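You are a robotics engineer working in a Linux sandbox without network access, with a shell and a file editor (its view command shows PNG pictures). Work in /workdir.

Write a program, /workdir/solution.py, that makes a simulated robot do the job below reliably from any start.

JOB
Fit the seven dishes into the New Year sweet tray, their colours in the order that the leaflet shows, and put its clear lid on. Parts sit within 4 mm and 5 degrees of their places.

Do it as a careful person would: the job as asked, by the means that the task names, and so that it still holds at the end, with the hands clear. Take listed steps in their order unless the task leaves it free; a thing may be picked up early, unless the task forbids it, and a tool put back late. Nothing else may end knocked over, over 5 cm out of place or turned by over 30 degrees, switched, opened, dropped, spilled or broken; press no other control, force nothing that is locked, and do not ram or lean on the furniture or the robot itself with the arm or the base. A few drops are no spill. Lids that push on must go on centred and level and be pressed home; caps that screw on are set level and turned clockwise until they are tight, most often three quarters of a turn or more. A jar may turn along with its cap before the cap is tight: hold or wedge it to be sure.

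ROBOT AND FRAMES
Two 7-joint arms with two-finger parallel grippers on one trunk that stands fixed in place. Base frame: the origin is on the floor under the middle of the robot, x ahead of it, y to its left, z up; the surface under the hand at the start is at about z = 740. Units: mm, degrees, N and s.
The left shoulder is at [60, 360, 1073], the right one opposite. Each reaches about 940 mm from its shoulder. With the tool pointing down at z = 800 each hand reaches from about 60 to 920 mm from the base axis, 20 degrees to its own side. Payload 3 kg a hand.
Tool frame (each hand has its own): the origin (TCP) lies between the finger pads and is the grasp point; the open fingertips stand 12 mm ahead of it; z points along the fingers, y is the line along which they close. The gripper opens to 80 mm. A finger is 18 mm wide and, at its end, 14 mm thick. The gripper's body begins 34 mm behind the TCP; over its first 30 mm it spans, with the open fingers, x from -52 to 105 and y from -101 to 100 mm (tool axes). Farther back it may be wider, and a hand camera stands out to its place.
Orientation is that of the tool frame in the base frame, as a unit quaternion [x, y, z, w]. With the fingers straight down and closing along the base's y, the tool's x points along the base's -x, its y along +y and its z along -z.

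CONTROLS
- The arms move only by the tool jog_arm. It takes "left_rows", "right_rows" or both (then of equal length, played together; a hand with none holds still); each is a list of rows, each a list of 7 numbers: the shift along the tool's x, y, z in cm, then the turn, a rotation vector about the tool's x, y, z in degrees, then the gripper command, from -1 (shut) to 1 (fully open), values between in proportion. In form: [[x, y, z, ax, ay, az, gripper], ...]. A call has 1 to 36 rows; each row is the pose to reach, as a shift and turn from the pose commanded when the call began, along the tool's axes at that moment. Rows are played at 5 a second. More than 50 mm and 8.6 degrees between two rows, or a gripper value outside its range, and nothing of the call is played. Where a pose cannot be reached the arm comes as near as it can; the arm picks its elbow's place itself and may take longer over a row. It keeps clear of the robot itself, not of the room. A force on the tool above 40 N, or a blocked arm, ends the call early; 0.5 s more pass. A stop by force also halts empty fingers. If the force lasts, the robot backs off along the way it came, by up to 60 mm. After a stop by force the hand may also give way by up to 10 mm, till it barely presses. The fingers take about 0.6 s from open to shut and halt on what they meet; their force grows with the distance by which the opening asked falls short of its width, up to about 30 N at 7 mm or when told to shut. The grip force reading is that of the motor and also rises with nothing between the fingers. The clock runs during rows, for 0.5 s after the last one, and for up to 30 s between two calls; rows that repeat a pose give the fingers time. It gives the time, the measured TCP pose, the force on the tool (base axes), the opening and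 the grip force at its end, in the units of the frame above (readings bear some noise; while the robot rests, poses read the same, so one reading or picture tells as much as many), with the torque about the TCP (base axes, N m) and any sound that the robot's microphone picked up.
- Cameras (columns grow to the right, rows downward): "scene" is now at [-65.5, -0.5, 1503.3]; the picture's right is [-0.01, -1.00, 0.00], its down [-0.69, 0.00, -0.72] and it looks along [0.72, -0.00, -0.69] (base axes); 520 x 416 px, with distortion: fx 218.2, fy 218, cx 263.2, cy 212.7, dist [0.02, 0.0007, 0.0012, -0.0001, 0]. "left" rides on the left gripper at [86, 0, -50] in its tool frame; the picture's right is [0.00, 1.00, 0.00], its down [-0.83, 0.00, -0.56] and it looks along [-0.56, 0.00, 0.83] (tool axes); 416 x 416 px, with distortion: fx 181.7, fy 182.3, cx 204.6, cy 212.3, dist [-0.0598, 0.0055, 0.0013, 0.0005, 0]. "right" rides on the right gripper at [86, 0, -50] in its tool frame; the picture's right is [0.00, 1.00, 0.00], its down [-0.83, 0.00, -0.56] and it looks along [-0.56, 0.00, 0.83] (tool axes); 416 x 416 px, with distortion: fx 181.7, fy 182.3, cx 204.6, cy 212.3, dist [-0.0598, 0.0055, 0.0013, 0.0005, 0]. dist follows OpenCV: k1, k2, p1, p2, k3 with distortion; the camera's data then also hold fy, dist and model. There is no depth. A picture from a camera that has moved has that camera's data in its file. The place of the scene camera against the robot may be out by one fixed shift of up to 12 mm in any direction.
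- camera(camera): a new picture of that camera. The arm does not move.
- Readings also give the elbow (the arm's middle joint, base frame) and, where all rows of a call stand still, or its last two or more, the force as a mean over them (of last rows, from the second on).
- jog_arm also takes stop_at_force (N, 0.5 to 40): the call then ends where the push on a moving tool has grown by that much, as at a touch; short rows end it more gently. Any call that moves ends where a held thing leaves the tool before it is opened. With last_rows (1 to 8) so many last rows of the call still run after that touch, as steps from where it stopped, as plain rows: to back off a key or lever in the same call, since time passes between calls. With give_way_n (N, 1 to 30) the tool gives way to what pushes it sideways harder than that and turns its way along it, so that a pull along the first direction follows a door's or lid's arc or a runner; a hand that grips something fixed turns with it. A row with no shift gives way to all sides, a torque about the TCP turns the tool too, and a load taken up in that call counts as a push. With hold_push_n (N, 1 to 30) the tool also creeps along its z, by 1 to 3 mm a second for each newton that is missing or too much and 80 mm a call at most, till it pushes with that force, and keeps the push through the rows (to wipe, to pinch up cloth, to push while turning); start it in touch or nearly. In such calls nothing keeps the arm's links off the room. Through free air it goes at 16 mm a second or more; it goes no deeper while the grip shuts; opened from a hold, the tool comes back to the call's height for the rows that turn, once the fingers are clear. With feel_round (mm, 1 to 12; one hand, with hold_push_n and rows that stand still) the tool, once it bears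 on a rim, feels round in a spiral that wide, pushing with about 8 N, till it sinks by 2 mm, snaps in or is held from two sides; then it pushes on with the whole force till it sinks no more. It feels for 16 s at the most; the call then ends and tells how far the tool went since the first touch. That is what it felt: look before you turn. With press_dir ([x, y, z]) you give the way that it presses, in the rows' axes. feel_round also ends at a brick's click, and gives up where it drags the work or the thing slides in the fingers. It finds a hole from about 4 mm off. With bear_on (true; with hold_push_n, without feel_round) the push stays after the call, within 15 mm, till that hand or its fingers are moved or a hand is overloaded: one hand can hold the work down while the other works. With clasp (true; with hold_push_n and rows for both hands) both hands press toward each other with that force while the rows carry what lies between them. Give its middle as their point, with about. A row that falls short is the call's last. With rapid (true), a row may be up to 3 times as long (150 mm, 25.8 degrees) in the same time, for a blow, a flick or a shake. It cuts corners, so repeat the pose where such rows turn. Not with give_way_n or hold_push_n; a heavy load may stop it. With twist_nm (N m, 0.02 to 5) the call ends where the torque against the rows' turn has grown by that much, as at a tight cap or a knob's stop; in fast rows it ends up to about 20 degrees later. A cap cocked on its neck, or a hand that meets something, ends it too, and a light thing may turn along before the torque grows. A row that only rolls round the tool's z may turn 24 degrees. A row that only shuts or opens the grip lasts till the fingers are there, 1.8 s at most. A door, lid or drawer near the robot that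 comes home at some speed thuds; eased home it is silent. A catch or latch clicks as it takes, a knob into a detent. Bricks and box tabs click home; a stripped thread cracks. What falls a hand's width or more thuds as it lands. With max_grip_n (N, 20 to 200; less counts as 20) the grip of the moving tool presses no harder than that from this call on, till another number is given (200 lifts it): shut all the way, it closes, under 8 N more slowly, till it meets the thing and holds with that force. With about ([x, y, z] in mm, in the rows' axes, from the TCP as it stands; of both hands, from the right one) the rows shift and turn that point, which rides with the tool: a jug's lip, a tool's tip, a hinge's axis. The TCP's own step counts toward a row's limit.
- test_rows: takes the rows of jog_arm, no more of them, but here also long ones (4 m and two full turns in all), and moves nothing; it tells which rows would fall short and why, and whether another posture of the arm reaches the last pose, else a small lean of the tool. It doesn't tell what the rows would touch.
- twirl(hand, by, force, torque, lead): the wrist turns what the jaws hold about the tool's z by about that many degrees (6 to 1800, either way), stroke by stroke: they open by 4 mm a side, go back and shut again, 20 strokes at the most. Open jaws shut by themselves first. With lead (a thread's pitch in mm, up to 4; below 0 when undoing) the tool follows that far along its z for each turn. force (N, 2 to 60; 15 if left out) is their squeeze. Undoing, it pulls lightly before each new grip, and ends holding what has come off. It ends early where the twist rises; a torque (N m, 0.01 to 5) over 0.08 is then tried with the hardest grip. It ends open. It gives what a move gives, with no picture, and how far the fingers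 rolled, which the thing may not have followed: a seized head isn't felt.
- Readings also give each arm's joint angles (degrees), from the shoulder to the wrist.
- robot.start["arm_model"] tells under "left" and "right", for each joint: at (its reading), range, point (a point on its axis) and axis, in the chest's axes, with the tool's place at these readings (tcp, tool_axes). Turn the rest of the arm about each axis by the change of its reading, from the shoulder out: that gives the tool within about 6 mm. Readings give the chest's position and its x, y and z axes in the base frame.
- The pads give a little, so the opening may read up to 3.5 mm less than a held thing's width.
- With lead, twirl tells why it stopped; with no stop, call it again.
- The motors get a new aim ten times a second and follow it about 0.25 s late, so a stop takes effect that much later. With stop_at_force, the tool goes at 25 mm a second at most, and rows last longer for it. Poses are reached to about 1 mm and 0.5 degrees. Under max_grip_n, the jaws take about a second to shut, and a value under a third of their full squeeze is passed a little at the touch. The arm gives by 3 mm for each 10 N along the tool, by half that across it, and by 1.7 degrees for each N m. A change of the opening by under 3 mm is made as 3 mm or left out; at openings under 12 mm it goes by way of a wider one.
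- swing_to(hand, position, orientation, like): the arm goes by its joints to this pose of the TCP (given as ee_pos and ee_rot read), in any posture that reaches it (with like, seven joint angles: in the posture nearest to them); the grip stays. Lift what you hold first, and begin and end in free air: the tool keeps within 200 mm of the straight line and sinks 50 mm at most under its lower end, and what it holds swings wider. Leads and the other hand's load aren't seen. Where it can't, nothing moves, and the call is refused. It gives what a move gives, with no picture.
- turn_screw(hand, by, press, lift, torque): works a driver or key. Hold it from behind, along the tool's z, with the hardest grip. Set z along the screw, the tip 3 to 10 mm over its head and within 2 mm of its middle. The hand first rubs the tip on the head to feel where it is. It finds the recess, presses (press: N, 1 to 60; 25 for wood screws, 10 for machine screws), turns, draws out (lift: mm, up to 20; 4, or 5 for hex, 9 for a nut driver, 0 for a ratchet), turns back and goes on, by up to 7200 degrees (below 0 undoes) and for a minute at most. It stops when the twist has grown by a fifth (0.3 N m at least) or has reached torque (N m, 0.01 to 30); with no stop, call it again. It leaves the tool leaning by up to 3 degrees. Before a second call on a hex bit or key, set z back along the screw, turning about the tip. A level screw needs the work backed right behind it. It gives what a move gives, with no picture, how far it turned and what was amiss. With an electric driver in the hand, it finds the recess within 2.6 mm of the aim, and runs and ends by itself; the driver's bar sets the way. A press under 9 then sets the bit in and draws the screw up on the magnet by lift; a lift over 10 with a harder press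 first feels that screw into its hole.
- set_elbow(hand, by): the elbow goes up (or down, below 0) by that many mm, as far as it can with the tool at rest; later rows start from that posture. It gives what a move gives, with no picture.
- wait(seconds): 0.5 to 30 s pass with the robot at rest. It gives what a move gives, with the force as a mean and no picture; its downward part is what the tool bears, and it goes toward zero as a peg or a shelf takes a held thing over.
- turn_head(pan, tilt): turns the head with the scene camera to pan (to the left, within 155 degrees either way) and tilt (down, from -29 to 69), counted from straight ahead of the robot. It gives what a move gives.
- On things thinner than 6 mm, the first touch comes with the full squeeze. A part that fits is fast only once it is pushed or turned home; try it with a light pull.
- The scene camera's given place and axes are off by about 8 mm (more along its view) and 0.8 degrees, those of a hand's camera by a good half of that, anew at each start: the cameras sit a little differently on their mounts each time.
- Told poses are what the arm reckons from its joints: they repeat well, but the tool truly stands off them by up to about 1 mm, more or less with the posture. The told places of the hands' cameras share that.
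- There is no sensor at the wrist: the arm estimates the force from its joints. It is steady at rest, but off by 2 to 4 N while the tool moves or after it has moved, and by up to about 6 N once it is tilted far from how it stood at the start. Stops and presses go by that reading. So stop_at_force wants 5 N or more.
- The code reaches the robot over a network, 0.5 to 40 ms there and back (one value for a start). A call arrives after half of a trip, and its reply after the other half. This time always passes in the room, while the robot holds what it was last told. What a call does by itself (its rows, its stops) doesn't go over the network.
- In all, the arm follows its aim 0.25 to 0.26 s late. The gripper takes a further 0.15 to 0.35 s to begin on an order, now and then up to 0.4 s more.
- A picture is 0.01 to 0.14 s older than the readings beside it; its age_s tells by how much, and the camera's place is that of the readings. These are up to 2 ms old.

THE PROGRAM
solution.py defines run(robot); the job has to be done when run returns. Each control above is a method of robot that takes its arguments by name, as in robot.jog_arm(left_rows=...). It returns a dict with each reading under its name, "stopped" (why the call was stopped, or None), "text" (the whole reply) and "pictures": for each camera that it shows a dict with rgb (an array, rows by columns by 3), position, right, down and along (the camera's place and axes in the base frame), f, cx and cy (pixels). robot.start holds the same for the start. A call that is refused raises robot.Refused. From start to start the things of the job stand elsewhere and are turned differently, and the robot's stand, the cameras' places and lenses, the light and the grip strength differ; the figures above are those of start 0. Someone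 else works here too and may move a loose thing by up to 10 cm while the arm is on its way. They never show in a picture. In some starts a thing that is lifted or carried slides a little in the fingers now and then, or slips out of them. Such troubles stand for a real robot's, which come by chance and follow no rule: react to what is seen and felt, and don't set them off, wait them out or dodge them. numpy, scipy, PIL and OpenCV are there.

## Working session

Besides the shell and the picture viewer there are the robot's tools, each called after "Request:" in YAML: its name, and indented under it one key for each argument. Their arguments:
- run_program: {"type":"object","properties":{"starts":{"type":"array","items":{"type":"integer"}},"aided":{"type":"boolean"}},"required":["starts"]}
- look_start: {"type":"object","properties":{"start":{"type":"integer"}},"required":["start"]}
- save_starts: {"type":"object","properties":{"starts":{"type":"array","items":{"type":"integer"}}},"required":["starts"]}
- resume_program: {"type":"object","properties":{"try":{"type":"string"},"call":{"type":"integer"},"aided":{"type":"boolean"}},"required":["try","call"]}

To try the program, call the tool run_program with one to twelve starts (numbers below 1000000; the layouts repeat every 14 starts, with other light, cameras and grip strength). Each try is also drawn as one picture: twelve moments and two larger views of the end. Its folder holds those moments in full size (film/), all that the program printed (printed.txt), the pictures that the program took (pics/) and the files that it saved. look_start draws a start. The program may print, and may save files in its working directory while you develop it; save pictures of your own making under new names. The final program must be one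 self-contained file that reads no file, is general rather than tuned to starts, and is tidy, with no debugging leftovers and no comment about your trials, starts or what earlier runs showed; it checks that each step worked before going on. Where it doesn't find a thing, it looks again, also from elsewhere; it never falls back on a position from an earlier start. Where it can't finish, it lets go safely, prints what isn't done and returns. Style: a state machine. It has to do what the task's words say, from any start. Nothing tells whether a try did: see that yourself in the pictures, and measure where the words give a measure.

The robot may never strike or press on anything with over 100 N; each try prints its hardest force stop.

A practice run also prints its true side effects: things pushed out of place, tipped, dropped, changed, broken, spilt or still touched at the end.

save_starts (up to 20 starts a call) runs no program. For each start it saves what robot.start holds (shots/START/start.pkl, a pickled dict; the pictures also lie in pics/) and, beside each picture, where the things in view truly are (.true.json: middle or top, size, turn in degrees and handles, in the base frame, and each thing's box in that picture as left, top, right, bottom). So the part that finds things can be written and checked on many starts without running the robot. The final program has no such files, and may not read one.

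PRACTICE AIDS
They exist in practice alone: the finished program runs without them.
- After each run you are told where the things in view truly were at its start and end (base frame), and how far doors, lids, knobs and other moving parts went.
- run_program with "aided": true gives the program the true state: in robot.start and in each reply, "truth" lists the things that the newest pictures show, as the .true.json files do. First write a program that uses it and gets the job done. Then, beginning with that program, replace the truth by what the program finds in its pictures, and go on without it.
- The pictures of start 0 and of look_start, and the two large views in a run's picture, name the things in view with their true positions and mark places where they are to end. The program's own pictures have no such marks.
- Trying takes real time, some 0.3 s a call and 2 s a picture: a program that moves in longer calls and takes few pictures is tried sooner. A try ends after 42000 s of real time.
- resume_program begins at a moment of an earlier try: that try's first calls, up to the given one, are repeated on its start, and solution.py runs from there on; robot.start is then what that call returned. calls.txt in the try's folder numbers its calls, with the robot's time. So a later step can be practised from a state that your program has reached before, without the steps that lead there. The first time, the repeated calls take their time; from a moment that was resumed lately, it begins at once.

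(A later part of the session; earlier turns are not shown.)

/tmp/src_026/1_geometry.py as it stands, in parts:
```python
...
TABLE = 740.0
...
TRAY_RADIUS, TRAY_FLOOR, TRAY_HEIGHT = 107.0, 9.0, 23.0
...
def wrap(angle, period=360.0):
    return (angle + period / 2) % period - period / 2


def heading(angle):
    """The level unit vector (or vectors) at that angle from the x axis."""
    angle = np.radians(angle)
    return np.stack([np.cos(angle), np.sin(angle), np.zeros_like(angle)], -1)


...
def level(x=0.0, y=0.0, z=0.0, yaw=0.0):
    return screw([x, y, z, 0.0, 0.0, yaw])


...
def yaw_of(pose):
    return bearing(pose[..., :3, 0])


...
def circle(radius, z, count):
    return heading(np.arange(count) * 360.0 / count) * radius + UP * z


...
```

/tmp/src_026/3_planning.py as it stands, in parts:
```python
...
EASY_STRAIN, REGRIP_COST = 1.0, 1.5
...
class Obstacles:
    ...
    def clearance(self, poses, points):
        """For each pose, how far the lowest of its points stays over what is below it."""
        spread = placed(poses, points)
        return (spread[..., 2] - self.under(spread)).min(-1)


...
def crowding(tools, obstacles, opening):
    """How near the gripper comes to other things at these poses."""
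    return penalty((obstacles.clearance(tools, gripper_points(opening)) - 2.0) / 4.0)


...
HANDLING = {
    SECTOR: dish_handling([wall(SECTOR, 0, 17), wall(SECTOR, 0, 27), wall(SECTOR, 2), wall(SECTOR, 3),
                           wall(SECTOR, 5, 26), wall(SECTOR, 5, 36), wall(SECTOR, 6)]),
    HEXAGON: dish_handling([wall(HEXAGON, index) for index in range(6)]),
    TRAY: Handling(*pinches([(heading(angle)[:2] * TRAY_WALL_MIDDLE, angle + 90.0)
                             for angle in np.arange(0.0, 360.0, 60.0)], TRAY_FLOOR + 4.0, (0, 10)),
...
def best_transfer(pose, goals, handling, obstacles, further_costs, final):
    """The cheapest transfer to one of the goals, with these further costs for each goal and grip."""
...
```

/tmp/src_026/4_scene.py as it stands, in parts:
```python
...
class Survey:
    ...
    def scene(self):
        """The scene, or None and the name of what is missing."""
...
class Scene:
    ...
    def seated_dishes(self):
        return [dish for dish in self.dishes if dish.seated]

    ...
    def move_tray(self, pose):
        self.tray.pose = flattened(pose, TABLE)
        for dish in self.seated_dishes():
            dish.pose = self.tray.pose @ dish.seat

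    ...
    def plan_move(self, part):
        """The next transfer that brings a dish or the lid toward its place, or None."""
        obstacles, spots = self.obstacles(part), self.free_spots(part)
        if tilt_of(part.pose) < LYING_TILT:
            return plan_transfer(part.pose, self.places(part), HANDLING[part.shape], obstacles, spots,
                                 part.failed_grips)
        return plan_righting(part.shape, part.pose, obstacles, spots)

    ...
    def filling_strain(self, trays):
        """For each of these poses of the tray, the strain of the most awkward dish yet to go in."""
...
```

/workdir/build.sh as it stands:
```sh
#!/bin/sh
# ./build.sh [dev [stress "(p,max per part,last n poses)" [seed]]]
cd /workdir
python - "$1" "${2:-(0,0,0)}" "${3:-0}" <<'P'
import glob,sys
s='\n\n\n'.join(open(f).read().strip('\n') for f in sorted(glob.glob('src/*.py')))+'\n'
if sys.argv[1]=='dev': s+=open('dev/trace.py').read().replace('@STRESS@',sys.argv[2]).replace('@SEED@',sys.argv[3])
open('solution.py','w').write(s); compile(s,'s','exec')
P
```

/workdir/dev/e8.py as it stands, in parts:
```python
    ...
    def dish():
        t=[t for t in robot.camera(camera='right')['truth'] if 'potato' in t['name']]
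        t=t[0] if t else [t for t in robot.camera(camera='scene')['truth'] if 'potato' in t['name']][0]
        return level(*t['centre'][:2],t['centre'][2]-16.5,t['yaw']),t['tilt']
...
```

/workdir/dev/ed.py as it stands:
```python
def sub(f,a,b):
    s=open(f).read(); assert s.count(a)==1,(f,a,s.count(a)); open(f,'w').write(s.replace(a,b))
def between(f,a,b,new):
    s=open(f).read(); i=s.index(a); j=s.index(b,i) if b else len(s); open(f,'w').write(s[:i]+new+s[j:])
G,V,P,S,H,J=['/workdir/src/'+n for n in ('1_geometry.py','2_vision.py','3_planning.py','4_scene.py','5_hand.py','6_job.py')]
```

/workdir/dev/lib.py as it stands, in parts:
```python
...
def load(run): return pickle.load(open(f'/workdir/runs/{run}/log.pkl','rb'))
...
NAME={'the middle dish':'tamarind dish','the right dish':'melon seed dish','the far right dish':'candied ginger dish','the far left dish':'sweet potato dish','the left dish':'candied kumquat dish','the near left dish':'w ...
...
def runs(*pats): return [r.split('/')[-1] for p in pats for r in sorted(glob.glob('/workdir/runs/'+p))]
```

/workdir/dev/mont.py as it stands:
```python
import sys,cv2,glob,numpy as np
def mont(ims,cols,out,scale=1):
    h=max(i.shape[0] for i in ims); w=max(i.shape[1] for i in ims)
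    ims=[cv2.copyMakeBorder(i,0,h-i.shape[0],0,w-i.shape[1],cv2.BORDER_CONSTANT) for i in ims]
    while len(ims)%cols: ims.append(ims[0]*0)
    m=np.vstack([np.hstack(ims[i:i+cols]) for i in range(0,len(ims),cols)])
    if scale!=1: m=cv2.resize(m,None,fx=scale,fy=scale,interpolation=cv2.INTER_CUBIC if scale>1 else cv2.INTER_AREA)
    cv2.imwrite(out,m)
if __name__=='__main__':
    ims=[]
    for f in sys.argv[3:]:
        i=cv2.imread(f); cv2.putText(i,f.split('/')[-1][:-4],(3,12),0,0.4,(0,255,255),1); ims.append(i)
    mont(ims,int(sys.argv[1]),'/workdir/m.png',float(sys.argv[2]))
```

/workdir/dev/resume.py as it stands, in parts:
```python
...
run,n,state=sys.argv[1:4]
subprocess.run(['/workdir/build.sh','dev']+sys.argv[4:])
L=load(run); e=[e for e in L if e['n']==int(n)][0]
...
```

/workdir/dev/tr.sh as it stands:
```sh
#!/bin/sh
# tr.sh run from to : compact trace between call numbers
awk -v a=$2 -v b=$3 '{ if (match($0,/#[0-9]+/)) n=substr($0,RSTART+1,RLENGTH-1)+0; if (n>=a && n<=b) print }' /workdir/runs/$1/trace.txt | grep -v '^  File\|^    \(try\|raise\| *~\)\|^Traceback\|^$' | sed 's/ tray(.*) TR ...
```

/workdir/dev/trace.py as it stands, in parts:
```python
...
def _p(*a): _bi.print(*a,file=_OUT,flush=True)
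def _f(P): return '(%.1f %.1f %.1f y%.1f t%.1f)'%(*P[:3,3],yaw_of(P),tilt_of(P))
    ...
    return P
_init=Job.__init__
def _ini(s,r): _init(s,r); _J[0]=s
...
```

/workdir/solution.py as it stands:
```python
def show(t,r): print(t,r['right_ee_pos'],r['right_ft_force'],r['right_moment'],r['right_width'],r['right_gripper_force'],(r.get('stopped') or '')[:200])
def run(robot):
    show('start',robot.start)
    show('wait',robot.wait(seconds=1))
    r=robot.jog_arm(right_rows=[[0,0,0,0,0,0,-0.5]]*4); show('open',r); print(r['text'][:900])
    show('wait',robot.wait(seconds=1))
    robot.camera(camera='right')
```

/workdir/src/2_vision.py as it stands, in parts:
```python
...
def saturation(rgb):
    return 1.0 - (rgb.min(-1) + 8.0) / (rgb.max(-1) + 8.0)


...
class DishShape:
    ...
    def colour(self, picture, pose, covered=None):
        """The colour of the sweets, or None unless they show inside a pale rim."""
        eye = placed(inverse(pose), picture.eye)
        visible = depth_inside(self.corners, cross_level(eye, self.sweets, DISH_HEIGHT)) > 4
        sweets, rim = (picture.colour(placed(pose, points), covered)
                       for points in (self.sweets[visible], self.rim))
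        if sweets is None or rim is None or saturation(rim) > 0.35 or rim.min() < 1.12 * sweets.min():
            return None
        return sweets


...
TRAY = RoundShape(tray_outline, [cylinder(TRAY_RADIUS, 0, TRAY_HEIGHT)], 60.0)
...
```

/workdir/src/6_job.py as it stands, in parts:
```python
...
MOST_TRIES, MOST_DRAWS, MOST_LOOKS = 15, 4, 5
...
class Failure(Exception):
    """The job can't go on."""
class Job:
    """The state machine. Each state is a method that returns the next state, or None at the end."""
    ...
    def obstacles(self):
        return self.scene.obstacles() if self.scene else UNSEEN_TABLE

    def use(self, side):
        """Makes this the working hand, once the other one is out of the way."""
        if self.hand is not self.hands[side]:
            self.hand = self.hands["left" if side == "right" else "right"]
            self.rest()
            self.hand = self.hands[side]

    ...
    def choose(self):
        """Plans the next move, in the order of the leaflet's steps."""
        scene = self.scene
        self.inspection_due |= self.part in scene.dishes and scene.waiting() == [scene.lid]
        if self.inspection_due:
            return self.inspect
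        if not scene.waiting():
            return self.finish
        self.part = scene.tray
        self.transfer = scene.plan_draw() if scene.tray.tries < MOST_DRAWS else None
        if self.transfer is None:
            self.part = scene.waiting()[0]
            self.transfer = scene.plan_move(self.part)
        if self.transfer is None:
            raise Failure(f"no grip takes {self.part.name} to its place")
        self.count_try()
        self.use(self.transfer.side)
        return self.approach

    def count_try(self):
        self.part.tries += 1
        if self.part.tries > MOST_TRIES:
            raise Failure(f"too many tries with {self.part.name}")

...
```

```bash
cd /workdir/dev && sed -i 's#out.append((run,e\[.n.\],n,d,r.min()/s.colour.min(),s.quality))#out.append((run,e["n"],n,d,-saturation(r)/saturation(s.colour),r.min()/s.colour.min(),saturation(r),s.quality))#' t26.py && OMP_NUM_THREADS=1 timeout 570 python t26.py '019*' '020*' '023*' '026*' 2>&1 | tail -30
```

```text
475 477
('019_start15', 26, 'candied coconut dish') [ 1.71 -0.47  1.65  0.15  0.39]
('026_start9', 33, 'candied coconut dish') [ 1.44 -0.44  2.03  0.14  0.99]
('020_start29', 26, 'candied coconut dish') [ 2.59 -0.43  1.28  0.11  0.74]
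('023_start50', 33, 'candied coconut dish') [ 1.05 -0.42  0.99  0.08  0.66]
('023_start52', 28, 'candied coconut dish') [ 0.69 -0.41  1.98  0.12  0.9 ]
('020_start29', 33, 'candied coconut dish') [ 0.97 -0.4   1.32  0.13  0.75]
('026_start12', 26, 'candied coconut dish') [ 1.13 -0.38  2.09  0.12  0.89]
('019_start21', 33, 'candied coconut dish') [ 0.84 -0.38  1.81  0.12  0.95]
('023_start49', 50, 'candied coconut dish') [ 0.83 -0.37  1.75  0.12  0.96]
('019_start21', 31, 'candied coconut dish') [ 0.35 -0.37  1.75  0.12  0.94]
('026_start9', 31, 'sweet potato dish') [ 2.81 -0.37  3.55  0.14  0.97]
('026_start6', 26, 'candied coconut dish') [ 1.03 -0.36  1.91  0.11  0.95]
('019_start14', 33, 'candied coconut dish') [ 0.42 -0.36  1.97  0.11  0.97]
('020_start38', 28, 'candied coconut dish') [ 4.24 -0.35  1.84  0.11  0.64]
false [-0.92 -0.65]
```

```bash
cd /workdir/dev && python - <<'E'
from ed import *
sub(V,'saturation(rim) > 0.35 or rim.min() < 1.12 * sweets.min():','saturation(rim) > 0.65 * saturation(sweets):')
E
OMP_NUM_THREADS=1 timeout 570 python t22.py tilted '019*' '021*' '023*' '025*' '026*' 2>&1 | tail -30
```

```text
289 good 124
support [0.74 0.76 0.79 0.79 0.8  0.83 0.84 0.86 0.87 0.88]
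share [0.66 0.75 0.76 0.77 0.77 0.8  0.8  0.84 0.88 0.88]
product [0.62 0.65 0.71 0.73 0.74 0.75 0.76 0.76 0.79 0.79 0.79 0.8 ]
colour gap [ 4.26  4.36  5.24  5.34  5.37  5.61  5.75  6.96  7.75 19.44]
023_start49:250 search OFF 5.0 sup 0.98 share 1.00 gap 1.0 t41 (704 -93 779 t39) [705.0, -91.0, 783.0]
025_start12:88 search OFF 291.7 sup 0.69 share 1.00 gap 6.9 t90 (787 86 765 t5) [679.0, -185.0, 769.0]
026_start10:163 search OFF 6.3 sup 0.97 share 1.00 gap 3.1 t47 (698 -196 765 t45) [698.0, -194.0, 771.0]
026_start9:167 check OFF 5.6 sup 1.00 share 0.78 gap 0.6 t26 (678 -161 762 t25) [679.0, -159.0, 767.0]
not seen 021_start5 t 90 [159, 162]
not seen 023_start49 t 41 [246]
not seen 023_start50 t 90 [203, 206, 208, 211, 213, 215, 217, 219, 224, 226, 228, 230, 232, 234, 236]
not seen 025_start12 t 90 [66, 71, 74, 76, 78, 80, 82, 84]
not seen 025_start4 t 0 [291, 293, 296, 298, 301, 303, 306, 309, 313, 318, 321, 323, 325, 327, 329, 331, 333, 336, 338, 340, 342, 344, 346]
not seen 025_start6 t 90 [57, 60, 62, 71, 74, 76, 85, 88, 90, 99, 102, 104, 113]
not seen 025_start9 t 90 [189, 193, 195, 199, 203, 206, 208, 210, 212, 214, 216, 218, 220, 222, 229, 231, 233]
not seen 026_start10 t 47 [160]
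not seen 026_start11 t 90 [56, 59, 61, 107, 110, 112, 115, 117, 119, 121, 123, 125, 128, 131, 135, 137, 139, 141, 143, 146, 149, 151, 153, 155, 157, 159, 162, 166, 170, 174, 177, 179, 181, 183, 185, 187, 189, 192, 194, 196, 199, 202, 204, 206, 208, 210, 212, 216, 220, 224, 228, 231, 233, 235, 237, 239, 241, 243, 246, 248, 250, 252, 254, 256]
not seen 026_start12 t 90 [241, 244, 246]
not seen 026_start6 t 90 [83, 86, 88, 248, 251, 253]
not seen 026_start9 t 90 [228, 231, 233, 235, 237, 282, 285, 287]
lying seen [('023_start50', 221, np.float64(4.7)), ('025_start6', 64, np.float64(0.1)), ('025_start6', 78, np.float64(1.5)), ('025_start6', 92, np.float64(0.7)), ('025_start6', 106, np.float64(0.9)), ('025_start9', 197, np.float64(2.7)), ('025_start9', 201, np.float64(2.3)), ('025_start9', 225, np.float64(2.6)), ('025_start9', 227, np.float64(2.6)), ('025_start9', 235, np.float64(2.8)), ('026_start11', 63, np.float64(3.3)), ('026_start12', 248, np.float64(1.6)), ('026_start6', 92, np.float64(2.6)), ('026_start6', 255, np.float64(2.2)), ('026_start9', 239, np.float64(2.8)), ('026_start9', 289, np.float64(1.8))]
```

```bash
cd /workdir/dev && cat > t27.py <<'E'
from lib import *
import os
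for run in runs('01[7-9]*','02*'):
    if not os.path.exists(f'/workdir/runs/{run}/log.pkl'): continue
    L=load(run)
    for a,b in zip(L,L[1:]):
        for k,t in b.get('truth',{}).items():
            if k in a['truth'] and 'centre' in t:
                d=np.hypot(*(np.array(t['centre'][:2])-a['truth'][k]['centre'][:2]))
                own=b['part'] and NAME[b['part']]==k and b['state'] in('align','check','search')
                if d>12 and not own and not (b['part']=='the tray' and 'dish' in k): print(run,a['n'],b['n'],a['state'],b['state'],b['part'],'|',k,a['truth'][k]['centre'],t['centre'],a['truth'][k]['yaw'],t['yaw'],'%.0f'%d)
E
python t27.py; ls ../runs | sed 's/_.*//' | uniq -c | tr '\n' ' '
```

```text
017_start5 114 116 check approach the far left dish | clear tray lid [821.0, -348.0, 773.0] [729.0, -322.0, 773.0] -83.0 -83.0 96
      1 002       1 003       1 004       1 005       1 006       8 010       1 011       1 012       1 013       1 014       6 015       2 016       2 017       1 018       8 019       8 020       4 021       1 022       6 023       1 024       6 025       5 026       1 027 Traceback (most recent call last):
  File "/workdir/dev/t27.py", line 7, in <module>
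    for k,t in b.get('truth',{}).items():
               ^^^^^^^^^^^^^^^^^^^^^^^
AttributeError: 'list' object has no attribute 'items'
```

```bash
cd /workdir/dev && sed -i "s/^    L=load(run)/    L=[e for e in load(run) if isinstance(e,dict) and isinstance(e.get('truth'),dict)]/" t27.py && python t27.py
```

```text
017_start5 114 116 check approach the far left dish | clear tray lid [821.0, -348.0, 773.0] [729.0, -322.0, 773.0] -83.0 -83.0 96
020_start56 45 47 check approach the middle dish | clear tray lid [820.0, -380.0, 773.0] [814.0, -308.0, 773.0] -110.0 -109.0 72
021_start37 226 234 align check the lid | lacquer sweet tray [773.0, -72.0, 751.0] [762.0, -81.0, 751.0] -63.0 -66.0 14
021_start37 226 234 align check the lid | melon seed dish [803.0, -128.0, 765.0] [788.0, -139.0, 765.0] -63.0 -68.0 19
021_start37 226 234 align check the lid | candied ginger dish [838.0, -76.0, 765.0] [825.0, -87.0, 765.0] -3.0 -7.0 17
021_start37 226 234 align check the lid | sweet potato dish [807.0, -18.0, 765.0] [799.0, -30.0, 765.0] 56.0 54.0 14
021_start37 226 234 align check the lid | winter melon dish [711.0, -69.0, 765.0] [699.0, -73.0, 765.0] 177.0 175.0 13
021_start37 226 234 align check the lid | candied coconut dish [740.0, -125.0, 765.0] [725.0, -131.0, 765.0] -124.0 -126.0 16
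021_start37 226 234 align check the lid | tamarind dish [773.0, -72.0, 765.0] [762.0, -81.0, 765.0] -123.0 -126.0 14
023_start49 114 120 approach align the right dish | candied coconut dish [609.0, -56.0, 756.0] [570.0, 29.0, 756.0] -6.0 -5.0 94
023_start50 138 148 approach check the far left dish | candied coconut dish [623.0, 16.0, 756.0] [599.0, 73.0, 756.0] 4.0 6.0 62
025_start11 259 264 approach align the left dish | candied coconut dish [678.0, -1.0, 798.0] [623.0, 26.0, 770.0] -104.0 -97.0 61
025_start12 22 24 calibrate calibrate None | melon seed dish [667.0, 153.0, 756.0] [632.0, 225.0, 756.0] -81.0 -80.0 80
```

```bash
cd /workdir/dev && python - <<'E'
from ed import *
between(S,'    def plan_draw(self):',None,'''    def best_draw(self, limit, most_strain):
        """The best slide of the tray to within that limit of where it first stood, or None."""
        x, y, _ = self.tray_start[:3, 3]
        goals = np.array([level(x + dx, y + dy, TABLE, yaw_of(self.tray_start) + turn)
                          for dx, dy in itertools.product(np.linspace(-0.93, 0.93, 9) * limit, repeat=2)
                          for turn in range(-20, 21, 5) if np.hypot(dx, dy) < limit])
        around = self.obstacles(self.tray, *self.seated_dishes())
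        slides = np.array([[level(*place) for place in np.linspace(self.tray.pose[:3, 3], goal[:3, 3], 5)[1:]]
                           for goal in goals])
        goals = goals[around.clearance(slides, circle(TRAY_RADIUS + 4.0, 1.0, 90)).min(1) > 0]
        if not len(goals):
            return None
        handling, filling = HANDLING[TRAY], self.filling_strain(goals)
        turning = abs(wrap(yaw_of(goals) - yaw_of(self.tray.pose))) / 50.0
        costs = (np.where(filling < most_strain, 4.0 * filling + turning, np.inf)[:, None]
                 + crowding(self.tray.pose @ handling.grips, self.obstacles(self.tray), handling.opening))
        best = best_transfer(self.tray.pose, goals, handling, around, costs, False)
        return best if np.isfinite(best.cost) else None

    def plan_draw(self):
        """A slide of the tray that brings its far compartments within easy reach; None if they are."""
        now = self.filling_strain(self.tray.pose[None])[0]
        if now < EASY_STRAIN:
            return None
        draw = self.best_draw(SHORT_DRAW, now - 0.2)
        return draw if draw or np.isfinite(now) else self.best_draw(LONG_DRAW, now)
''')
sub(S,'''SLOT_NAMES = ("right", "far right", "far left", "left", "near left", "near right")
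''','''SLOT_NAMES = ("right", "far right", "far left", "left", "near left", "near right")
SHORT_DRAW, LONG_DRAW = 43.0, 110.0         # how far the tray may be slid: as a rule, and in need
''')
between(J,'        self.part = scene.tray\n        self.transfer = scene.plan_draw()','    def count_try(self):','''        parts = [dish for dish in scene.dishes if not dish.seated] or [scene.lid]
        for part in [scene.tray] * (scene.tray.tries < MOST_DRAWS) + parts:
            transfer = scene.plan_draw() if part is scene.tray else scene.plan_move(part)
            if transfer is not None:
                self.part, self.transfer = part, transfer
                self.count_try()
                self.use(transfer.side)
                return self.approach
        self.part = parts[0]
        self.count_try()
        return self.search

''')
sub(J,'raise Failure(f"too many tries with {self.part.name}")','raise Failure(f"{MOST_TRIES} tries with {self.part.name} came to nothing")')
E
python - <<'E'
s=open('/workdir/dev/trace.py').read()
if '_TRAYMOVE' not in s:
    s=s.replace("_init=Job.__init__",'''_TRAYMOVE=@TRAYMOVE@
_choose=Job.choose
def _choose2(s):
    r=s.hands['left'].robot; sc=s.scene
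    if _TRAYMOVE and not hasattr(s,'when'): s.when=int(r.rng.integers(_TRAYMOVE[0],_TRAYMOVE[1]+1))
    if _TRAYMOVE and s.when is not None and len(sc.seated_dishes())>=s.when and (s.part is not None or s.when<0):
        early=s.when<0; s.when=None; old=sc.tray.pose; hd=HANDLING[TRAY]; around=sc.obstacles(sc.tray,*sc.seated_dishes())
        for k in range(200):
            g=level(*heading(r.rng.uniform(0,360))*r.rng.uniform(60,100))@old
            sl=np.array([level(*p) for p in np.linspace(old[:3,3],g[:3,3],5)[1:]])
            if around.clearance(sl,circle(TRAY_RADIUS+8,1.0,90)).min()<=0: continue
            t=best_transfer(old,g[None],hd,around,crowding(old@hd.grips,sc.obstacles(sc.tray),hd.opening)[None],False)
            if np.isfinite(t.cost): break
        _p('#%d WORKER moves tray'%r.n,_f(old),_f(g)); keep=s.part; s.part,s.transfer=sc.tray,t; s.use(t.side); st=s.approach
        while st.__name__ not in('choose','search'): st=st()
        if early: sc.tray_start=sc.tray.pose
        else: sc.move_tray(old)
        s.part=keep; _N['traymoved']=1
    return _choose(s)
_choose2.__name__='choose'; Job.choose=_choose2
_init=Job.__init__''')
    open('/workdir/dev/trace.py','w').write(s)
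s=open('/workdir/build.sh').read()
if 'TRAYMOVE' not in s:
    s=s.replace('"${3:-0}" <<','"${3:-0}" "${4:-None}" <<').replace(".replace('@SEED@',sys.argv[3])",".replace('@SEED@',sys.argv[3]).replace('@TRAYMOVE@',sys.argv[4])").replace('[seed]]]','[seed ["(from,to dishes seated)" tray move]]]]')
    open('/workdir/build.sh','w').write(s)
E
cd /workdir && ./build.sh dev "(0,0,0)" 1 "(-1,5)"
```

```text
(no output)
```

Request:
run_program:
  starts: [1,2,13,19,22,24]
  aided: true

```text
start 1: the program ran to its end; ended at 743 s after 392 calls; force stops 0; side effects: none; picture: runs/028_start1/film.png
truly, at the start (base frame, mm): lacquer sweet tray middle [781.0, -36.0, 751.0], turned -93.0 degrees; melon seed dish middle [719.0, 140.0, 756.0], turned -72.0 degrees; candied ginger dish middle [914.0, 280.0, 756.0], turned 66.0 degrees; sweet potato dish middle [651.0, -225.0, 756.0], turned -162.0 degrees; candied kumquat dish middle [845.0, 169.0, 756.0], turned -125.0 degrees; winter melon dish middle [704.0, 261.0, 756.0], turned 102.0 degrees; candied coconut dish middle [596.0, 36.0, 756.0], turned 20.0 degrees; tamarind dish middle [590.0, -334.0, 756.0], turned -78.0 degrees; clear tray lid middle [826.0, -325.0, 773.0], turned -90.0 degrees
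truly, at the end (base frame, mm): lacquer sweet tray middle [760.0, -67.0, 751.0], turned -114.0 degrees; melon seed dish middle [735.0, -127.0, 765.0], turned -113.0 degrees; candied ginger dish middle [799.0, -118.0, 765.0], turned -54.0 degrees; sweet potato dish middle [824.0, -60.0, 765.0], turned 8.0 degrees; candied kumquat dish middle [785.0, -9.0, 765.0], turned 67.0 degrees; winter melon dish middle [723.0, -16.0, 765.0], turned 127.0 degrees; candied coconut dish middle [697.0, -75.0, 765.0], turned -174.0 degrees; tamarind dish middle [760.0, -67.0, 765.0], turned -53.0 degrees; clear tray lid middle [761.0, -68.0, 782.0], turned -83.0 degrees
The seven dishes sit in the tray in the leaflet's order, and the lid is on.
RESULT OK worst [1.8 2. ] {'drop': 0, 'forced': 0, 'retry': 3, 'feel': 41, 'swing': 0, 'search': 0, 'aside': 2, 'nogrip': 0, 'traymoved': 1} cpu 48

start 2: the program ran to its end; ended at 526 s after 264 calls; force stops 0; side effects: none; picture: runs/028_start2/film.png
truly, at the start (base frame, mm): lacquer sweet tray middle [812.0, -75.0, 751.0], turned -80.0 degrees; melon seed dish middle [719.0, 113.0, 756.0], turned -102.0 degrees; candied ginger dish middle [855.0, 261.0, 756.0], turned 99.0 degrees; sweet potato dish middle [600.0, -211.0, 756.0], turned -163.0 degrees; candied kumquat dish middle [841.0, 104.0, 756.0], turned -86.0 degrees; winter melon dish middle [727.0, 240.0, 756.0], turned 74.0 degrees; candied coconut dish middle [624.0, -15.0, 756.0], turned -25.0 degrees; tamarind dish middle [615.0, -333.0, 756.0], turned -48.0 degrees; clear tray lid middle [830.0, -361.0, 773.0], turned -94.0 degrees
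truly, at the end (base frame, mm): lacquer sweet tray middle [723.0, -153.0, 751.0], turned -61.0 degrees; melon seed dish middle [755.0, -209.0, 765.0], turned -61.0 degrees; candied ginger dish middle [788.0, -154.0, 765.0], turned -1.0 degrees; sweet potato dish middle [757.0, -98.0, 765.0], turned 59.0 degrees; candied kumquat dish middle [693.0, -97.0, 765.0], turned 119.0 degrees; winter melon dish middle [660.0, -152.0, 765.0], turned 179.0 degrees; candied coconut dish middle [690.0, -207.0, 765.0], turned -121.0 degrees; tamarind dish middle [724.0, -153.0, 765.0], turned -61.0 degrees; clear tray lid middle [725.0, -154.0, 782.0], turned -94.0 degrees
The seven dishes sit in the tray in the leaflet's order, and the lid is on.
RESULT OK worst [2.2 0. ] {'drop': 0, 'forced': 0, 'retry': 0, 'feel': 0, 'swing': 0, 'search': 1, 'aside': 0, 'nogrip': 1, 'traymoved': 1} cpu 49

start 13: the program ran to its end; ended at 486 s after 239 calls; force stops 0; side effects: none; picture: runs/028_start13/film.png
truly, at the start (base frame, mm): lacquer sweet tray middle [805.0, -59.0, 751.0], turned -85.0 degrees; melon seed dish middle [674.0, 159.0, 756.0], turned -79.0 degrees; candied ginger dish middle [870.0, 255.0, 756.0], turned 99.0 degrees; sweet potato dish middle [607.0, -115.0, 756.0], turned -176.0 degrees; candied kumquat dish middle [802.0, 130.0, 756.0], turned -80.0 degrees; winter melon dish middle [648.0, 281.0, 756.0], turned 90.0 degrees; candied coconut dish middle [624.0, 28.0, 756.0], turned -5.0 degrees; tamarind dish middle [640.0, -337.0, 756.0], turned -82.0 degrees; clear tray lid middle [857.0, -344.0, 773.0], turned -65.0 degrees
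truly, at the end (base frame, mm): lacquer sweet tray middle [765.0, -57.0, 751.0], turned -64.0 degrees; melon seed dish middle [793.0, -116.0, 765.0], turned -64.0 degrees; candied ginger dish middle [830.0, -62.0, 765.0], turned -5.0 degrees; sweet potato dish middle [802.0, -5.0, 765.0], turned 56.0 degrees; candied kumquat dish middle [738.0, 0.0, 765.0], turned 115.0 degrees; winter melon dish middle [702.0, -52.0, 765.0], turned 176.0 degrees; candied coconut dish middle [730.0, -111.0, 765.0], turned -125.0 degrees; tamarind dish middle [765.0, -58.0, 765.0], turned -64.0 degrees; clear tray lid middle [767.0, -58.0, 782.0], turned -70.0 degrees
The seven dishes sit in the tray in the leaflet's order, and the lid is on.
RESULT OK worst [2.2 1. ] {'drop': 0, 'forced': 0, 'retry': 0, 'feel': 0, 'swing': 0, 'search': 0, 'aside': 0, 'nogrip': 0, 'traymoved': 1} cpu 41

start 19: the program ran to its end; ended at 604 s after 308 calls; force stops 0; side effects: none; picture: runs/028_start19/film.png
truly, at the start (base frame, mm): lacquer sweet tray middle [809.0, -89.0, 751.0], turned -96.0 degrees; melon seed dish middle [722.0, 136.0, 756.0], turned -72.0 degrees; candied ginger dish middle [842.0, 262.0, 756.0], turned 82.0 degrees; sweet potato dish middle [614.0, -210.0, 756.0], turned -167.0 degrees; candied kumquat dish middle [908.0, 121.0, 756.0], turned -80.0 degrees; winter melon dish middle [688.0, 281.0, 756.0], turned 76.0 degrees; candied coconut dish middle [631.0, -40.0, 756.0], turned -12.0 degrees; tamarind dish middle [599.0, -349.0, 756.0], turned -95.0 degrees; clear tray lid middle [821.0, -348.0, 773.0], turned -83.0 degrees
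truly, at the end (base frame, mm): lacquer sweet tray middle [785.0, -11.0, 751.0], turned -117.0 degrees; melon seed dish middle [756.0, -69.0, 765.0], turned -117.0 degrees; candied ginger dish middle [820.0, -66.0, 765.0], turned -57.0 degrees; sweet potato dish middle [849.0, -8.0, 765.0], turned 4.0 degrees; candied kumquat dish middle [813.0, 45.0, 765.0], turned 64.0 degrees; winter melon dish middle [750.0, 42.0, 765.0], turned 123.0 degrees; candied coconut dish middle [720.0, -15.0, 765.0], turned -177.0 degrees; tamarind dish middle [784.0, -11.0, 765.0], turned -117.0 degrees; clear tray lid middle [786.0, -12.0, 782.0], turned -80.0 degrees
The seven dishes sit in the tray in the leaflet's order, and the lid is on.
RESULT OK worst [1.5 1. ] {'drop': 0, 'forced': 0, 'retry': 1, 'feel': 0, 'swing': 0, 'search': 0, 'aside': 1, 'nogrip': 1, 'traymoved': 1} cpu 48

start 22: the program ran to its end; ended at 511 s after 253 calls; force stops 0; side effects: none; picture: runs/028_start22/film.png
truly, at the start (base frame, mm): lacquer sweet tray middle [799.0, -45.0, 751.0], turned -92.0 degrees; melon seed dish middle [697.0, 161.0, 756.0], turned -83.0 degrees; candied ginger dish middle [872.0, 270.0, 756.0], turned 81.0 degrees; sweet potato dish middle [600.0, -192.0, 756.0], turned -154.0 degrees; candied kumquat dish middle [831.0, 140.0, 756.0], turned -126.0 degrees; winter melon dish middle [727.0, 279.0, 756.0], turned 114.0 degrees; candied coconut dish middle [623.0, 16.0, 756.0], turned 4.0 degrees; tamarind dish middle [600.0, -375.0, 756.0], turned -84.0 degrees; clear tray lid middle [815.0, -337.0, 773.0], turned -97.0 degrees
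truly, at the end (base frame, mm): lacquer sweet tray middle [790.0, -107.0, 751.0], turned -111.0 degrees; melon seed dish middle [768.0, -167.0, 765.0], turned -110.0 degrees; candied ginger dish middle [831.0, -156.0, 765.0], turned -51.0 degrees; sweet potato dish middle [854.0, -97.0, 765.0], turned 9.0 degrees; candied kumquat dish middle [813.0, -47.0, 765.0], turned 70.0 degrees; winter melon dish middle [750.0, -58.0, 765.0], turned 130.0 degrees; candied coconut dish middle [727.0, -118.0, 765.0], turned -171.0 degrees; tamarind dish middle [791.0, -107.0, 765.0], turned -51.0 degrees; clear tray lid middle [790.0, -108.0, 782.0], turned -88.0 degrees
The seven dishes sit in the tray in the leaflet's order, and the lid is on.
RESULT OK worst [1. 1.] {'drop': 0, 'forced': 0, 'retry': 0, 'feel': 0, 'swing': 0, 'search': 0, 'aside': 0, 'nogrip': 0, 'traymoved': 1} cpu 45

start 24: the program ran to its end; ended at 524 s after 260 calls; force stops 0; side effects: none; picture: runs/028_start24/film.png
truly, at the start (base frame, mm): lacquer sweet tray middle [794.0, -94.0, 751.0], turned -93.0 degrees; melon seed dish middle [685.0, 161.0, 756.0], turned -79.0 degrees; candied ginger dish middle [858.0, 247.0, 756.0], turned 87.0 degrees; sweet potato dish middle [622.0, -249.0, 756.0], turned -171.0 degrees; candied kumquat dish middle [862.0, 104.0, 756.0], turned -90.0 degrees; winter melon dish middle [626.0, 278.0, 756.0], turned 107.0 degrees; candied coconut dish middle [624.0, -2.0, 756.0], turned -10.0 degrees; tamarind dish middle [635.0, -400.0, 756.0], turned -61.0 degrees; clear tray lid middle [814.0, -336.0, 773.0], turned -85.0 degrees
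truly, at the end (base frame, mm): lacquer sweet tray middle [814.0, -68.0, 751.0], turned -112.0 degrees; melon seed dish middle [790.0, -127.0, 765.0], turned -113.0 degrees; candied ginger dish middle [852.0, -119.0, 765.0], turned -52.0 degrees; sweet potato dish middle [876.0, -60.0, 765.0], turned 8.0 degrees; candied kumquat dish middle [838.0, -9.0, 765.0], turned 67.0 degrees; winter melon dish middle [775.0, -18.0, 765.0], turned 128.0 degrees; candied coconut dish middle [750.0, -77.0, 765.0], turned -172.0 degrees; tamarind dish middle [813.0, -68.0, 765.0], turned -52.0 degrees; clear tray lid middle [814.0, -67.0, 782.0], turned -78.0 degrees
The seven dishes sit in the tray in the leaflet's order, and the lid is on.
RESULT OK worst [1.6 1. ] {'drop': 0, 'forced': 0, 'retry': 0, 'feel': 0, 'swing': 0, 'search': 0, 'aside': 0, 'nogrip': 1, 'traymoved': 1} cpu 45
```

```bash
cd /workdir/dev && grep -n "WORKER" ../runs/028*/trace.txt | cut -c1-150; n=$(grep WORKER ../runs/028_start1/trace.txt | sed 's/#\([0-9]*\).*/\1/'); ./tr.sh 028_start1 $n 330 200 | grep -v " jog " | head -70
```

```text
../runs/028_start1/trace.txt:105:#234 WORKER moves tray (740.0 -40.9 740.0 y-110.4 t0.0) (820.7 -60.0 740.0 y-110.4 t0.0)
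../runs/028_start13/trace.txt:19:#45 WORKER moves tray (767.1 -57.3 740.0 y-65.8 t0.0) (822.2 -112.7 740.0 y-65.8 t0.0)
../runs/028_start19/trace.txt:19:#46 WORKER moves tray (770.1 -97.2 740.0 y-114.3 t0.0) (823.0 -21.0 740.0 y-114.3 t0.0)
../runs/028_start2/trace.txt:58:#155 WORKER moves tray (774.2 -68.4 740.0 y-63.1 t0.0) (726.4 -154.2 740.0 y-63.1 t0.0)
../runs/028_start22/trace.txt:25:#62 WORKER moves tray (758.0 -54.8 740.0 y-111.0 t0.0) (791.6 -108.8 740.0 y-111.0 t0.0)
../runs/028_start24/trace.txt:67:#183 WORKER moves tray (753.8 -84.7 740.0 y-112.9 t0.0) (814.0 -68.8 740.0 y-112.9 t0.0)
#234 check>choose (780.3 -89.5 747.2 y-50.5 t0.7) TRUE [781, -89] y-50 t0 z749 rel(-0.8 0.1 -1.8 y-0 t0.7) SEATED 
#234 WORKER moves tray (740 -40.9 740 y-110.4 t0) (820.7 -60 740 y-110.4 t0)
#236 approach>grip (739.1 -40.7 740 y-109.8 t0) TRUE [739, -40] y-111 t0 z740 
#239 grip>draw w6.1 
#242 draw>let_go  
#246 check>choose (819.5 -60.4 740 y-111.1 t0) TRUE [819, -60] y-111 t0 z740 
#246 choose>approach the far left dish right final tilt 15 m133/44 roll -19/139 cost 0.9 goal (803.1 -30.2 749 y9.6 t0) 
#248 approach>grip (651.8 -224.8 740 y-161.8 t0) TRUE [651, -225] y-162 t0 z740 
     held: slip [-1.   1.2  0.5] [ 0.1  0.6 -0.1] sup 0.81
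#255 align>put_aside (803.1 -31.4 792.3 y9.4 t0.8) TRUE [804, -30] y9 t0 z793 rel(-75 31.4 43.3 y1.2 t0.8) 
#255 put_aside>carry  
     held: slip [ 0.1 -0.3  1. ] [-0.2 -1.2 -0.5] sup 0.73
#257 align>lower (699.3 74.8 793.2 y-29.6 t1.3) TRUE [702, 76] y-30 t1 z794 
#261 seat>let_go (700.1 74.7 738.5 y-30.1 t0.2) 
#265 check>choose (701.1 75.4 740 y-30.8 t0) TRUE [702, 75] y-31 t0 z740 
#265 choose>approach the tray right STAGE tilt 10 m69/120 roll 20/16 cost 2.3 goal (761.2 -66.9 740 y-113.6 t0) 
#267 approach>grip (819.4 -60 740 y-111 t0) TRUE [819, -60] y-111 t0 z740 
#270 grip>draw w6.1 
#272 draw>let_go  
#276 check>choose (760.2 -67.4 740 y-113.4 t0) TRUE [760, -67] y-114 t0 z740 
#276 choose>approach the far left dish right final tilt 20 m59/49 roll 88/138 cost 0.6 goal (823.7 -60.1 749 y6.6 t0) 
#278 approach>grip (701.4 74.7 740 y-30.8 t0) TRUE [702, 75] y-31 t0 z740 
     held: slip [-1.4  0.7 -0.6] [0.8 0.6 0.1] sup 0.83
#284 align>lower (823.7 -60.2 791.6 y7 t1.1) TRUE [824, -60] y7 t1 z791 rel(-0.4 -1.4 42.6 y-0.4 t1.1) 
#294 seat>let_go (823.1 -60.8 748.9 y7.7 t0.2) 
#298 check>choose (823.7 -59.9 747.7 y6.9 t0.9) TRUE [824, -60] y7 t0 z749 rel(-0.3 -0.4 -1.3 y0.4 t0.9) SEATED 
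#300 choose>approach the left dish left STAGE tilt 15 m57/174 roll -87/-105 cost 2.2 goal (700 100 740 y-150 t0) 
#303 approach>grip (844.9 168.4 740 y-124.8 t0) TRUE [845, 169] y-125 t0 z740 
     held: slip [ 0.8  1.  -0.3] [ 0.  -0.7 -0. ] sup 0.82
#309 align>lower (699.5 98.7 793.9 y-150.3 t0.5) TRUE [699, 99] y-150 t0 z793 
#313 seat>let_go (699.9 99.4 740.5 y-149.8 t0.4) 
#317 check>choose (700.7 99.9 740 y-149.9 t0) TRUE [700, 100] y-150 t0 z740 
#317 choose>approach the left dish left final tilt 15 m66/50 roll 27/-116 cost 0.6 goal (785.9 -8.1 749 y66.5 t0) 
#319 approach>grip (700.7 100.1 740 y-150.2 t0) TRUE [700, 100] y-150 t0 z740 
     held: slip [0.9 0.5 0.3] [ 0.1 -0.4  0.5] sup 0.78
#326 align>lower (785 -8.6 792.2 y66 t0.8) TRUE [785, -8] y66 t0 z792 rel(0.1 0.9 43.2 y-1 t0.8) 
```

```bash
cd /workdir/dev && for r in 2 19 24; do echo == $r; grep -B4 -A3 "grip>let_go" ../runs/028_start$r/trace.txt | sed 's/ tray(.*) TRUE [^r]*rel/ rel/; s/ J\[.*\]//; s/stopped in row//' | cut -c1-190; done; grep -B3 -A3 "seat>carry" ../runs/028_start19/trace.txt | cut -c1-220
```

```text
== 2
#66 seat>let_go (771.9 -66.4 748.6 y-3.0 t0.2) 
#70 check>choose (772.7 -66.5 749.4 y-3.6 t0.6) TRUE [773.0, -66.0] y-64.0 t0 z749.0 rel(-0.4 0.7 0.4 y59.7 t0.6) SEATED 
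#70 choose>approach the right dish right final tilt 20 m55/93 roll 71/129 cost 0.5 goal (801.0 -124.3 749.0 y-63.2 t0.0) 
#72 approach>grip (718.8 113.2 740.0 y-101.6 t0.0) TRUE [719.0, 113.0] y-102.0 t0 z740.0 
#75 grip>let_go w0.0 
#79 check>search (718.8 113.2 740.0 y-101.6 t0.0) TRUE [653.0, 188.0] y-102.0 t0 z740.0 rel(-249.0 33.5 -9.0 y-38.4 t0.0) 
#82 search>choose (653.5 188.0 740.0 y-101.9 t0.0) TRUE [653.0, 188.0] y-102.0 t0 z740.0 
#82 choose>approach the right dish right final tilt 20 m52/69 roll 79/143 cost 0.7 goal (801.0 -124.3 749.0 y-63.2 t0.0) 
== 19
#84 draw>let_go  
#88 check>choose (784.1 -12.3 740.0 y-117.1 t0.0) TRUE [785.0, -11.0] y-117.0 t0 z740.0 
#90 choose>approach the middle dish right final tilt 15 m157/52 roll 79/73 cost 0.3 goal (784.1 -12.3 749.0 y2.9 t0.0) 
#93 approach>grip (724.4 -150.4 740.0 y0.3 t0.0) TRUE [725.0, -150.0] y-120.0 t0 z740.0 
#96 grip>let_go w0.0 
#100 check>choose (671.7 -136.5 740.0 y2.1 t0.0) TRUE [674.0, -137.0] y-119.0 t0 z740.0 rel(162.8 -43.4 -9.0 y118.9 t0.0) 
#102 choose>approach the middle dish left final tilt 20 m58/44 roll -54/-65 cost 0.3 goal (784.0 -10.9 749.0 y3.2 t0.0) 
#105 approach>grip (673.1 -137.9 740.0 y1.1 t0.0) TRUE [674.0, -137.0] y-119.0 t0 z740.0 
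== 24
   the tray (795.9 -95.3 740.0 y-93.5 t0.0)  TRUE [794.0, -94.0] y-93.0 t0 z740.0
   the lid (814.7 -338.3 740.0 y0.0 t0.0)  TRUE [814.0, -336.0] y-85.0 t0 z740.0 [13.2s]
#35 choose>approach the tray right STAGE tilt 10 m118/133 roll 42/18 cost 2.6 goal (755.9 -85.3 740.0 y-113.5 t0.0) 
#37 approach>grip (795.5 -94.2 740.0 y-93.5 t0.0) TRUE [794.0, -94.0] y-93.0 t0 z740.0 
#40 grip>let_go w0.0 
#44 check>choose (837.8 -48.1 740.0 y-92.8 t0.0) TRUE [837.0, -47.0] y-92.0 t0 z740.0 
#44 choose>approach the tray right STAGE tilt 10 m62/133 roll 41/18 cost 2.6 goal (755.9 -85.3 740.0 y-113.5 t0.0) 
#46 approach>grip (837.6 -47.7 740.0 y-92.7 t0.0) TRUE [837.0, -47.0] y-92.0 t0 z740.0 
     held: slip [-1.6  0.3  1.8] [ 0.1 -0.3  0. ] sup 0.85
#290 align>lower (783.9 -12.9 794.6 y3.7 t0.0) TRUE [785.0, -13.0] y-79.0 t1 z796.0 tray(784.8 -12.5 740.0 y-116.4 t0.0) TRUE [785.0, -11.0] y-117.0 t0 z740.0 rel(0.7 -0.7 45.6 y120.1 t0.0) 
     #292 jog 9 [782.2, -11.8, 832.3] F [-1.9, 0.8, -4.0] w 21.4 stopped in row 9 (right hand): the force on the tool changed by as much as  
#293 seat>carry (785.3 -12.7 771.2 y3.7 t0.0) J[15, 56, 19, 71, -40, 44, -119] 
     held: slip [-0.5  0.3  0.3] [-0. -0. -0.] sup 0.92
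#295 align>lower (784.2 -12.1 797.0 y3.7 t0.0) TRUE [786.0, -12.0] y-79.0 t1 z799.0 tray(784.8 -12.8 740.0 y-116.4 t0.0) TRUE [785.0, -11.0] y-117.0 t0 z740.0 rel(-0.4 -0.9 48.0 y120.0 t0.0) 
     #300 jog 15 [782.1, -11.2, 807.7] F [-6.6, -1.9, 13.0] w 21.4  
```

```bash
cd /workdir/dev && ./tr.sh 028_start1 34 234 200 | sed 's/ (right hand): the force.*//; s/ (left hand): the force.*//' | head -75; cat ../runs/0{19,20,21,23,25,26,28}*/trace.txt | grep -c "held: slip"; grep -c "NOT SEEN" ../runs/0{19,20,21,23,25,26,28}*/trace.txt | grep -v ":0"
```

```text
#35 survey>choose 
   the middle dish (589.6 -334.7 740 y42.1 t0) h20 s0.42 TRUE [590, -334] y-78 t0 z740
   the right dish (719.2 141.2 740 y-72.9 t0) h4 s0.64 TRUE [719, 140] y-72 t0 z740
   the far right dish (913.7 281.2 740 y65.9 t0) h46 s0.52 TRUE [914, 280] y66 t0 z740
   the far left dish (650.2 -225.8 740 y-162.1 t0) h-63 s0.32 TRUE [651, -225] y-162 t0 z740
   the left dish (846.2 169.4 740 y-125.7 t0) h29 s0.69 TRUE [845, 169] y-125 t0 z740
   the near left dish (704.9 261.1 740 y102.2 t0) h96 s0.41 TRUE [704, 261] y102 t0 z740
   the near right dish (595.5 37.1 740 y20.2 t0) h-16 s0.31 TRUE [596, 36] y20 t0 z740
   the tray (781.2 -36.9 740 y-93.6 t0)  TRUE [781, -36] y-93 t0 z740
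   the lid (823.4 -326.3 740 y0 t0)  TRUE [826, -325] y-90 t0 z740 [12.5s]
#35 choose>approach the tray right STAGE tilt 10 m107/123 roll 37/13 cost 2.4 goal (741.2 -36.9 740 y-113.6 t0) 
#37 approach>grip (782.2 -37 740 y-93.5 t0) TRUE [781, -36] y-93 t0 z740 
#40 grip>draw w6.1 
#42 draw>let_go  
#46 check>choose (740.5 -36.2 740 y-112.8 t0) TRUE [740, -36] y-113 t0 z740 
#46 choose>approach the middle dish right final tilt 15 m318/102 roll 76/78 cost 0.3 goal (740.5 -36.2 749 y67.2 t0) 
#48 approach>grip (590.7 -333.8 740 y41.7 t0) TRUE [590, -334] y-78 t0 z740 
     held: slip [-1.4  0.   1.2] [0.9 0.3 0.8] sup 0.95
#54 align>lower (741.5 -36.2 792 y66.6 t1.6) TRUE [742, -38] y-53 t1 z793 rel(-0.7 1.5 43 y179.3 t1.6) 
#58 seat>let_go (739.7 -35.6 748 y67.3 t0.2) 
#62 check>choose (740.3 -36.6 748.5 y67.5 t0.1) TRUE [740, -37] y-52 t0 z749 rel(0.1 0.1 -0.5 y-179.9 t0.1) SEATED 
#64 choose>approach the right dish left final tilt 20 m120/51 roll -28/-52 cost 0.3 goal (715.6 -95.5 749 y-112.7 t0) 
#66 approach>grip (719.2 139.8 740 y-72.2 t0) TRUE [719, 140] y-72 t0 z740 
     held: slip [ 1.5  0.6 -2.3] [ 1.1 -1.6  0.7] sup 0.81
#72 align>carry (714.7 -95.8 796 y-112.7 t1.9) TRUE [715, -95] y-112 t0 z794 rel(0.3 -1.9 47 y-0.5 t1.9) 
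     held: slip [ 0.6 -0.1 -0.5] [ 0.9 -0.4  0.5] sup 0.81
#74 align>lower (716.8 -96.4 792.3 y-112.8 t1) TRUE [717, -96] y-112 t2 z789 rel(0.5 0.3 43.3 y-0.6 t1) 
     #77 jog 21 [686.1, -83, 786.5] F [1.2, 1.6, 0.3] w 2.4  18
     #79 jog 12 [688.4, -83.3, 790.2] F [-1.5, 1.5, 0.1] w 2.4  6
     #81 jog 15 [686.3, -81.3, 786.3] F [1.3, 0.4, 1.2] w 2.4  11
     #83 jog 11 [686.4, -83.8, 786.5] F [1.4, 1.7, 0.4] w 2.4  8
     #85 jog 12 [686.6, -81.2, 786.2] F [1, 0.3, 0.5] w 2.4  7
     #87 jog 11 [685.7, -83, 786.6] F [1.9, 1.7, 0] w 2.4  9
     #89 jog 11 [687.7, -83.8, 787.8] F [0.9, 0.1, -0.3] w 2.4  5
     #91 jog 13 [689.7, -83.5, 791.8] F [-0.4, 0, 0.2] w 2.4  4
     #93 jog 17 [685.7, -80.2, 786.5] F [1.8, 0.6, 2.2] w 2.4  14
     #95 jog 11 [685.7, -85.3, 786.5] F [-0.2, 2.4, 0.9] w 2.4  7
     #97 jog 12 [687.3, -82, 790.6] F [-0.6, -2.1, -0.6] w 2.4  6
     #99 jog 16 [683.8, -82.3, 786.3] F [2.8, -0.4, 2.1] w 2.4  12
     #101 jog 12 [687.9, -85.4, 790] F [-1.3, 1.5, -0.9] w 2.4  5
#102 seat>carry (717.9 -98.3 756.6 y-111.8 t0.2) 
     held: slip [ 0.3 -0.1 -0.4] [-0.2 -0.3 -0.1] sup 0.80
#104 align>lower (716.8 -96.4 793.7 y-112.4 t0.4) TRUE [717, -96] y-112 t3 z789 rel(-1.3 -0.6 44.7 y-0.9 t0.4) 
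     #107 jog 21 [685.9, -85.5, 786.4] F [-0.5, 1.9, 1.9] w 2.4  17
     #109 jog 13 [688.4, -85.5, 789.6] F [-0.4, -0.2, -1.1] w 2.4  6
     #111 jog 15 [685.9, -83.4, 786.4] F [-0.1, -0.6, 0.9] w 2.4  11
     #113 jog 11 [686.8, -86.8, 786.5] F [0.8, 1.4, 0] w 2.4  8
     #115 jog 12 [687.3, -84.3, 787.2] F [-0.2, -0.3, -1.2] w 2.4  7
     #117 jog 13 [685.5, -85.3, 786.7] F [0.6, 0.3, 1.9] w 2.4  9
     #119 jog 12 [687.4, -86.6, 786.4] F [-0.1, -0.5, 1.4] w 2.4  8
     #121 jog 12 [689.4, -85.6, 790.4] F [0, 1.9, -1.8] w 2.4  5
     #123 jog 16 [685.2, -82.5, 786.5] F [0.1, -0.1, 0.8] w 2.4  12
     #125 jog 12 [685.8, -87.8, 786.5] F [3.1, 1.5, -0.3] w 2.4  8
     #127 jog 13 [687.3, -84.2, 790.3] F [0.4, -2.9, 0.6] w 2.4  5
     #129 jog 16 [684.3, -85, 786.5] F [0.2, 0.9, 2] w 2.4  12
     #131 jog 12 [688.3, -87.1, 790] F [0.1, 0.8, -1] w 2.4  5
#132 seat>carry (718.4 -99.8 757.1 y-111.4 t0.4) 
     held: slip [-0.1 -0.1 -0.2] [-0.1 -0.1  0.1] sup 0.78
#134 align>lower (716.8 -97.5 793 y-111.5 t0.2) TRUE [717, -97] y-111 t3 z788 rel(-1.6 -1.3 44 y-0.6 t0.2) 
     #137 jog 21 [687.1, -87.2, 786.5] F [0.3, 1.2, 0.3] w 2.4  17
     #139 jog 12 [689, -87.3, 789.7] F [-0.3, -0.4, 1] w 2.4  6
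     #141 jog 15 [687.2, -85.3, 786.3] F [1.1, -0.2, 2] w 2.4  11
     #143 jog 12 [687, -88.1, 786.6] F [2.1, 1.6, 1.8] w 2.4  8
     #145 jog 12 [687.9, -86.7, 786.5] F [-3.1, -1.7, 0.9] w 2.4  9
     #147 jog 12 [686.4, -86.8, 786.6] F [1, 1.1, 0.5] w 2.4  10
     #149 jog 12 [688, -88.1, 786.4] F [0.3, -0.8, 0.1] w 2.4  8
     #151 jog 13 [690.1, -88, 786.7] F [-2.7, 0.1, 0.8] w 2.4  9
     #153 jog 13 [686.7, -84.1, 786.6] F [0.3, 0, 2.9] w 2.4  7
     #155 jog 13 [686, -89.5, 786.4] F [0.7, 1.1, 1.7] w 2.4  7
     #157 jog 13 [688.4, -86.1, 790.9] F [-1.4, -2.1, 0.7] w 2.4  5
     #159 jog 17 [684.7, -87.1, 786.6] F [1.1, 0, 0.8] w 2.4  13
     #161 jog 12 [688.6, -89.1, 790.1] F [-0.5, 1.2, -0.4] w 2.4  4
#162 seat>carry (718.6 -101.4 757.3 y-110.8 t0.1) 
#163 align>put_aside (718.1 -99.5 793.6 y-110.8 t0.1) TRUE [717, -97] y-111 t3 z788 rel(-0.1 0.6 44.6 y0.1 t0.1) 
#163 put_aside>carry  
470
../runs/020_start23/trace.txt:1
../runs/020_start56/trace.txt:1
```

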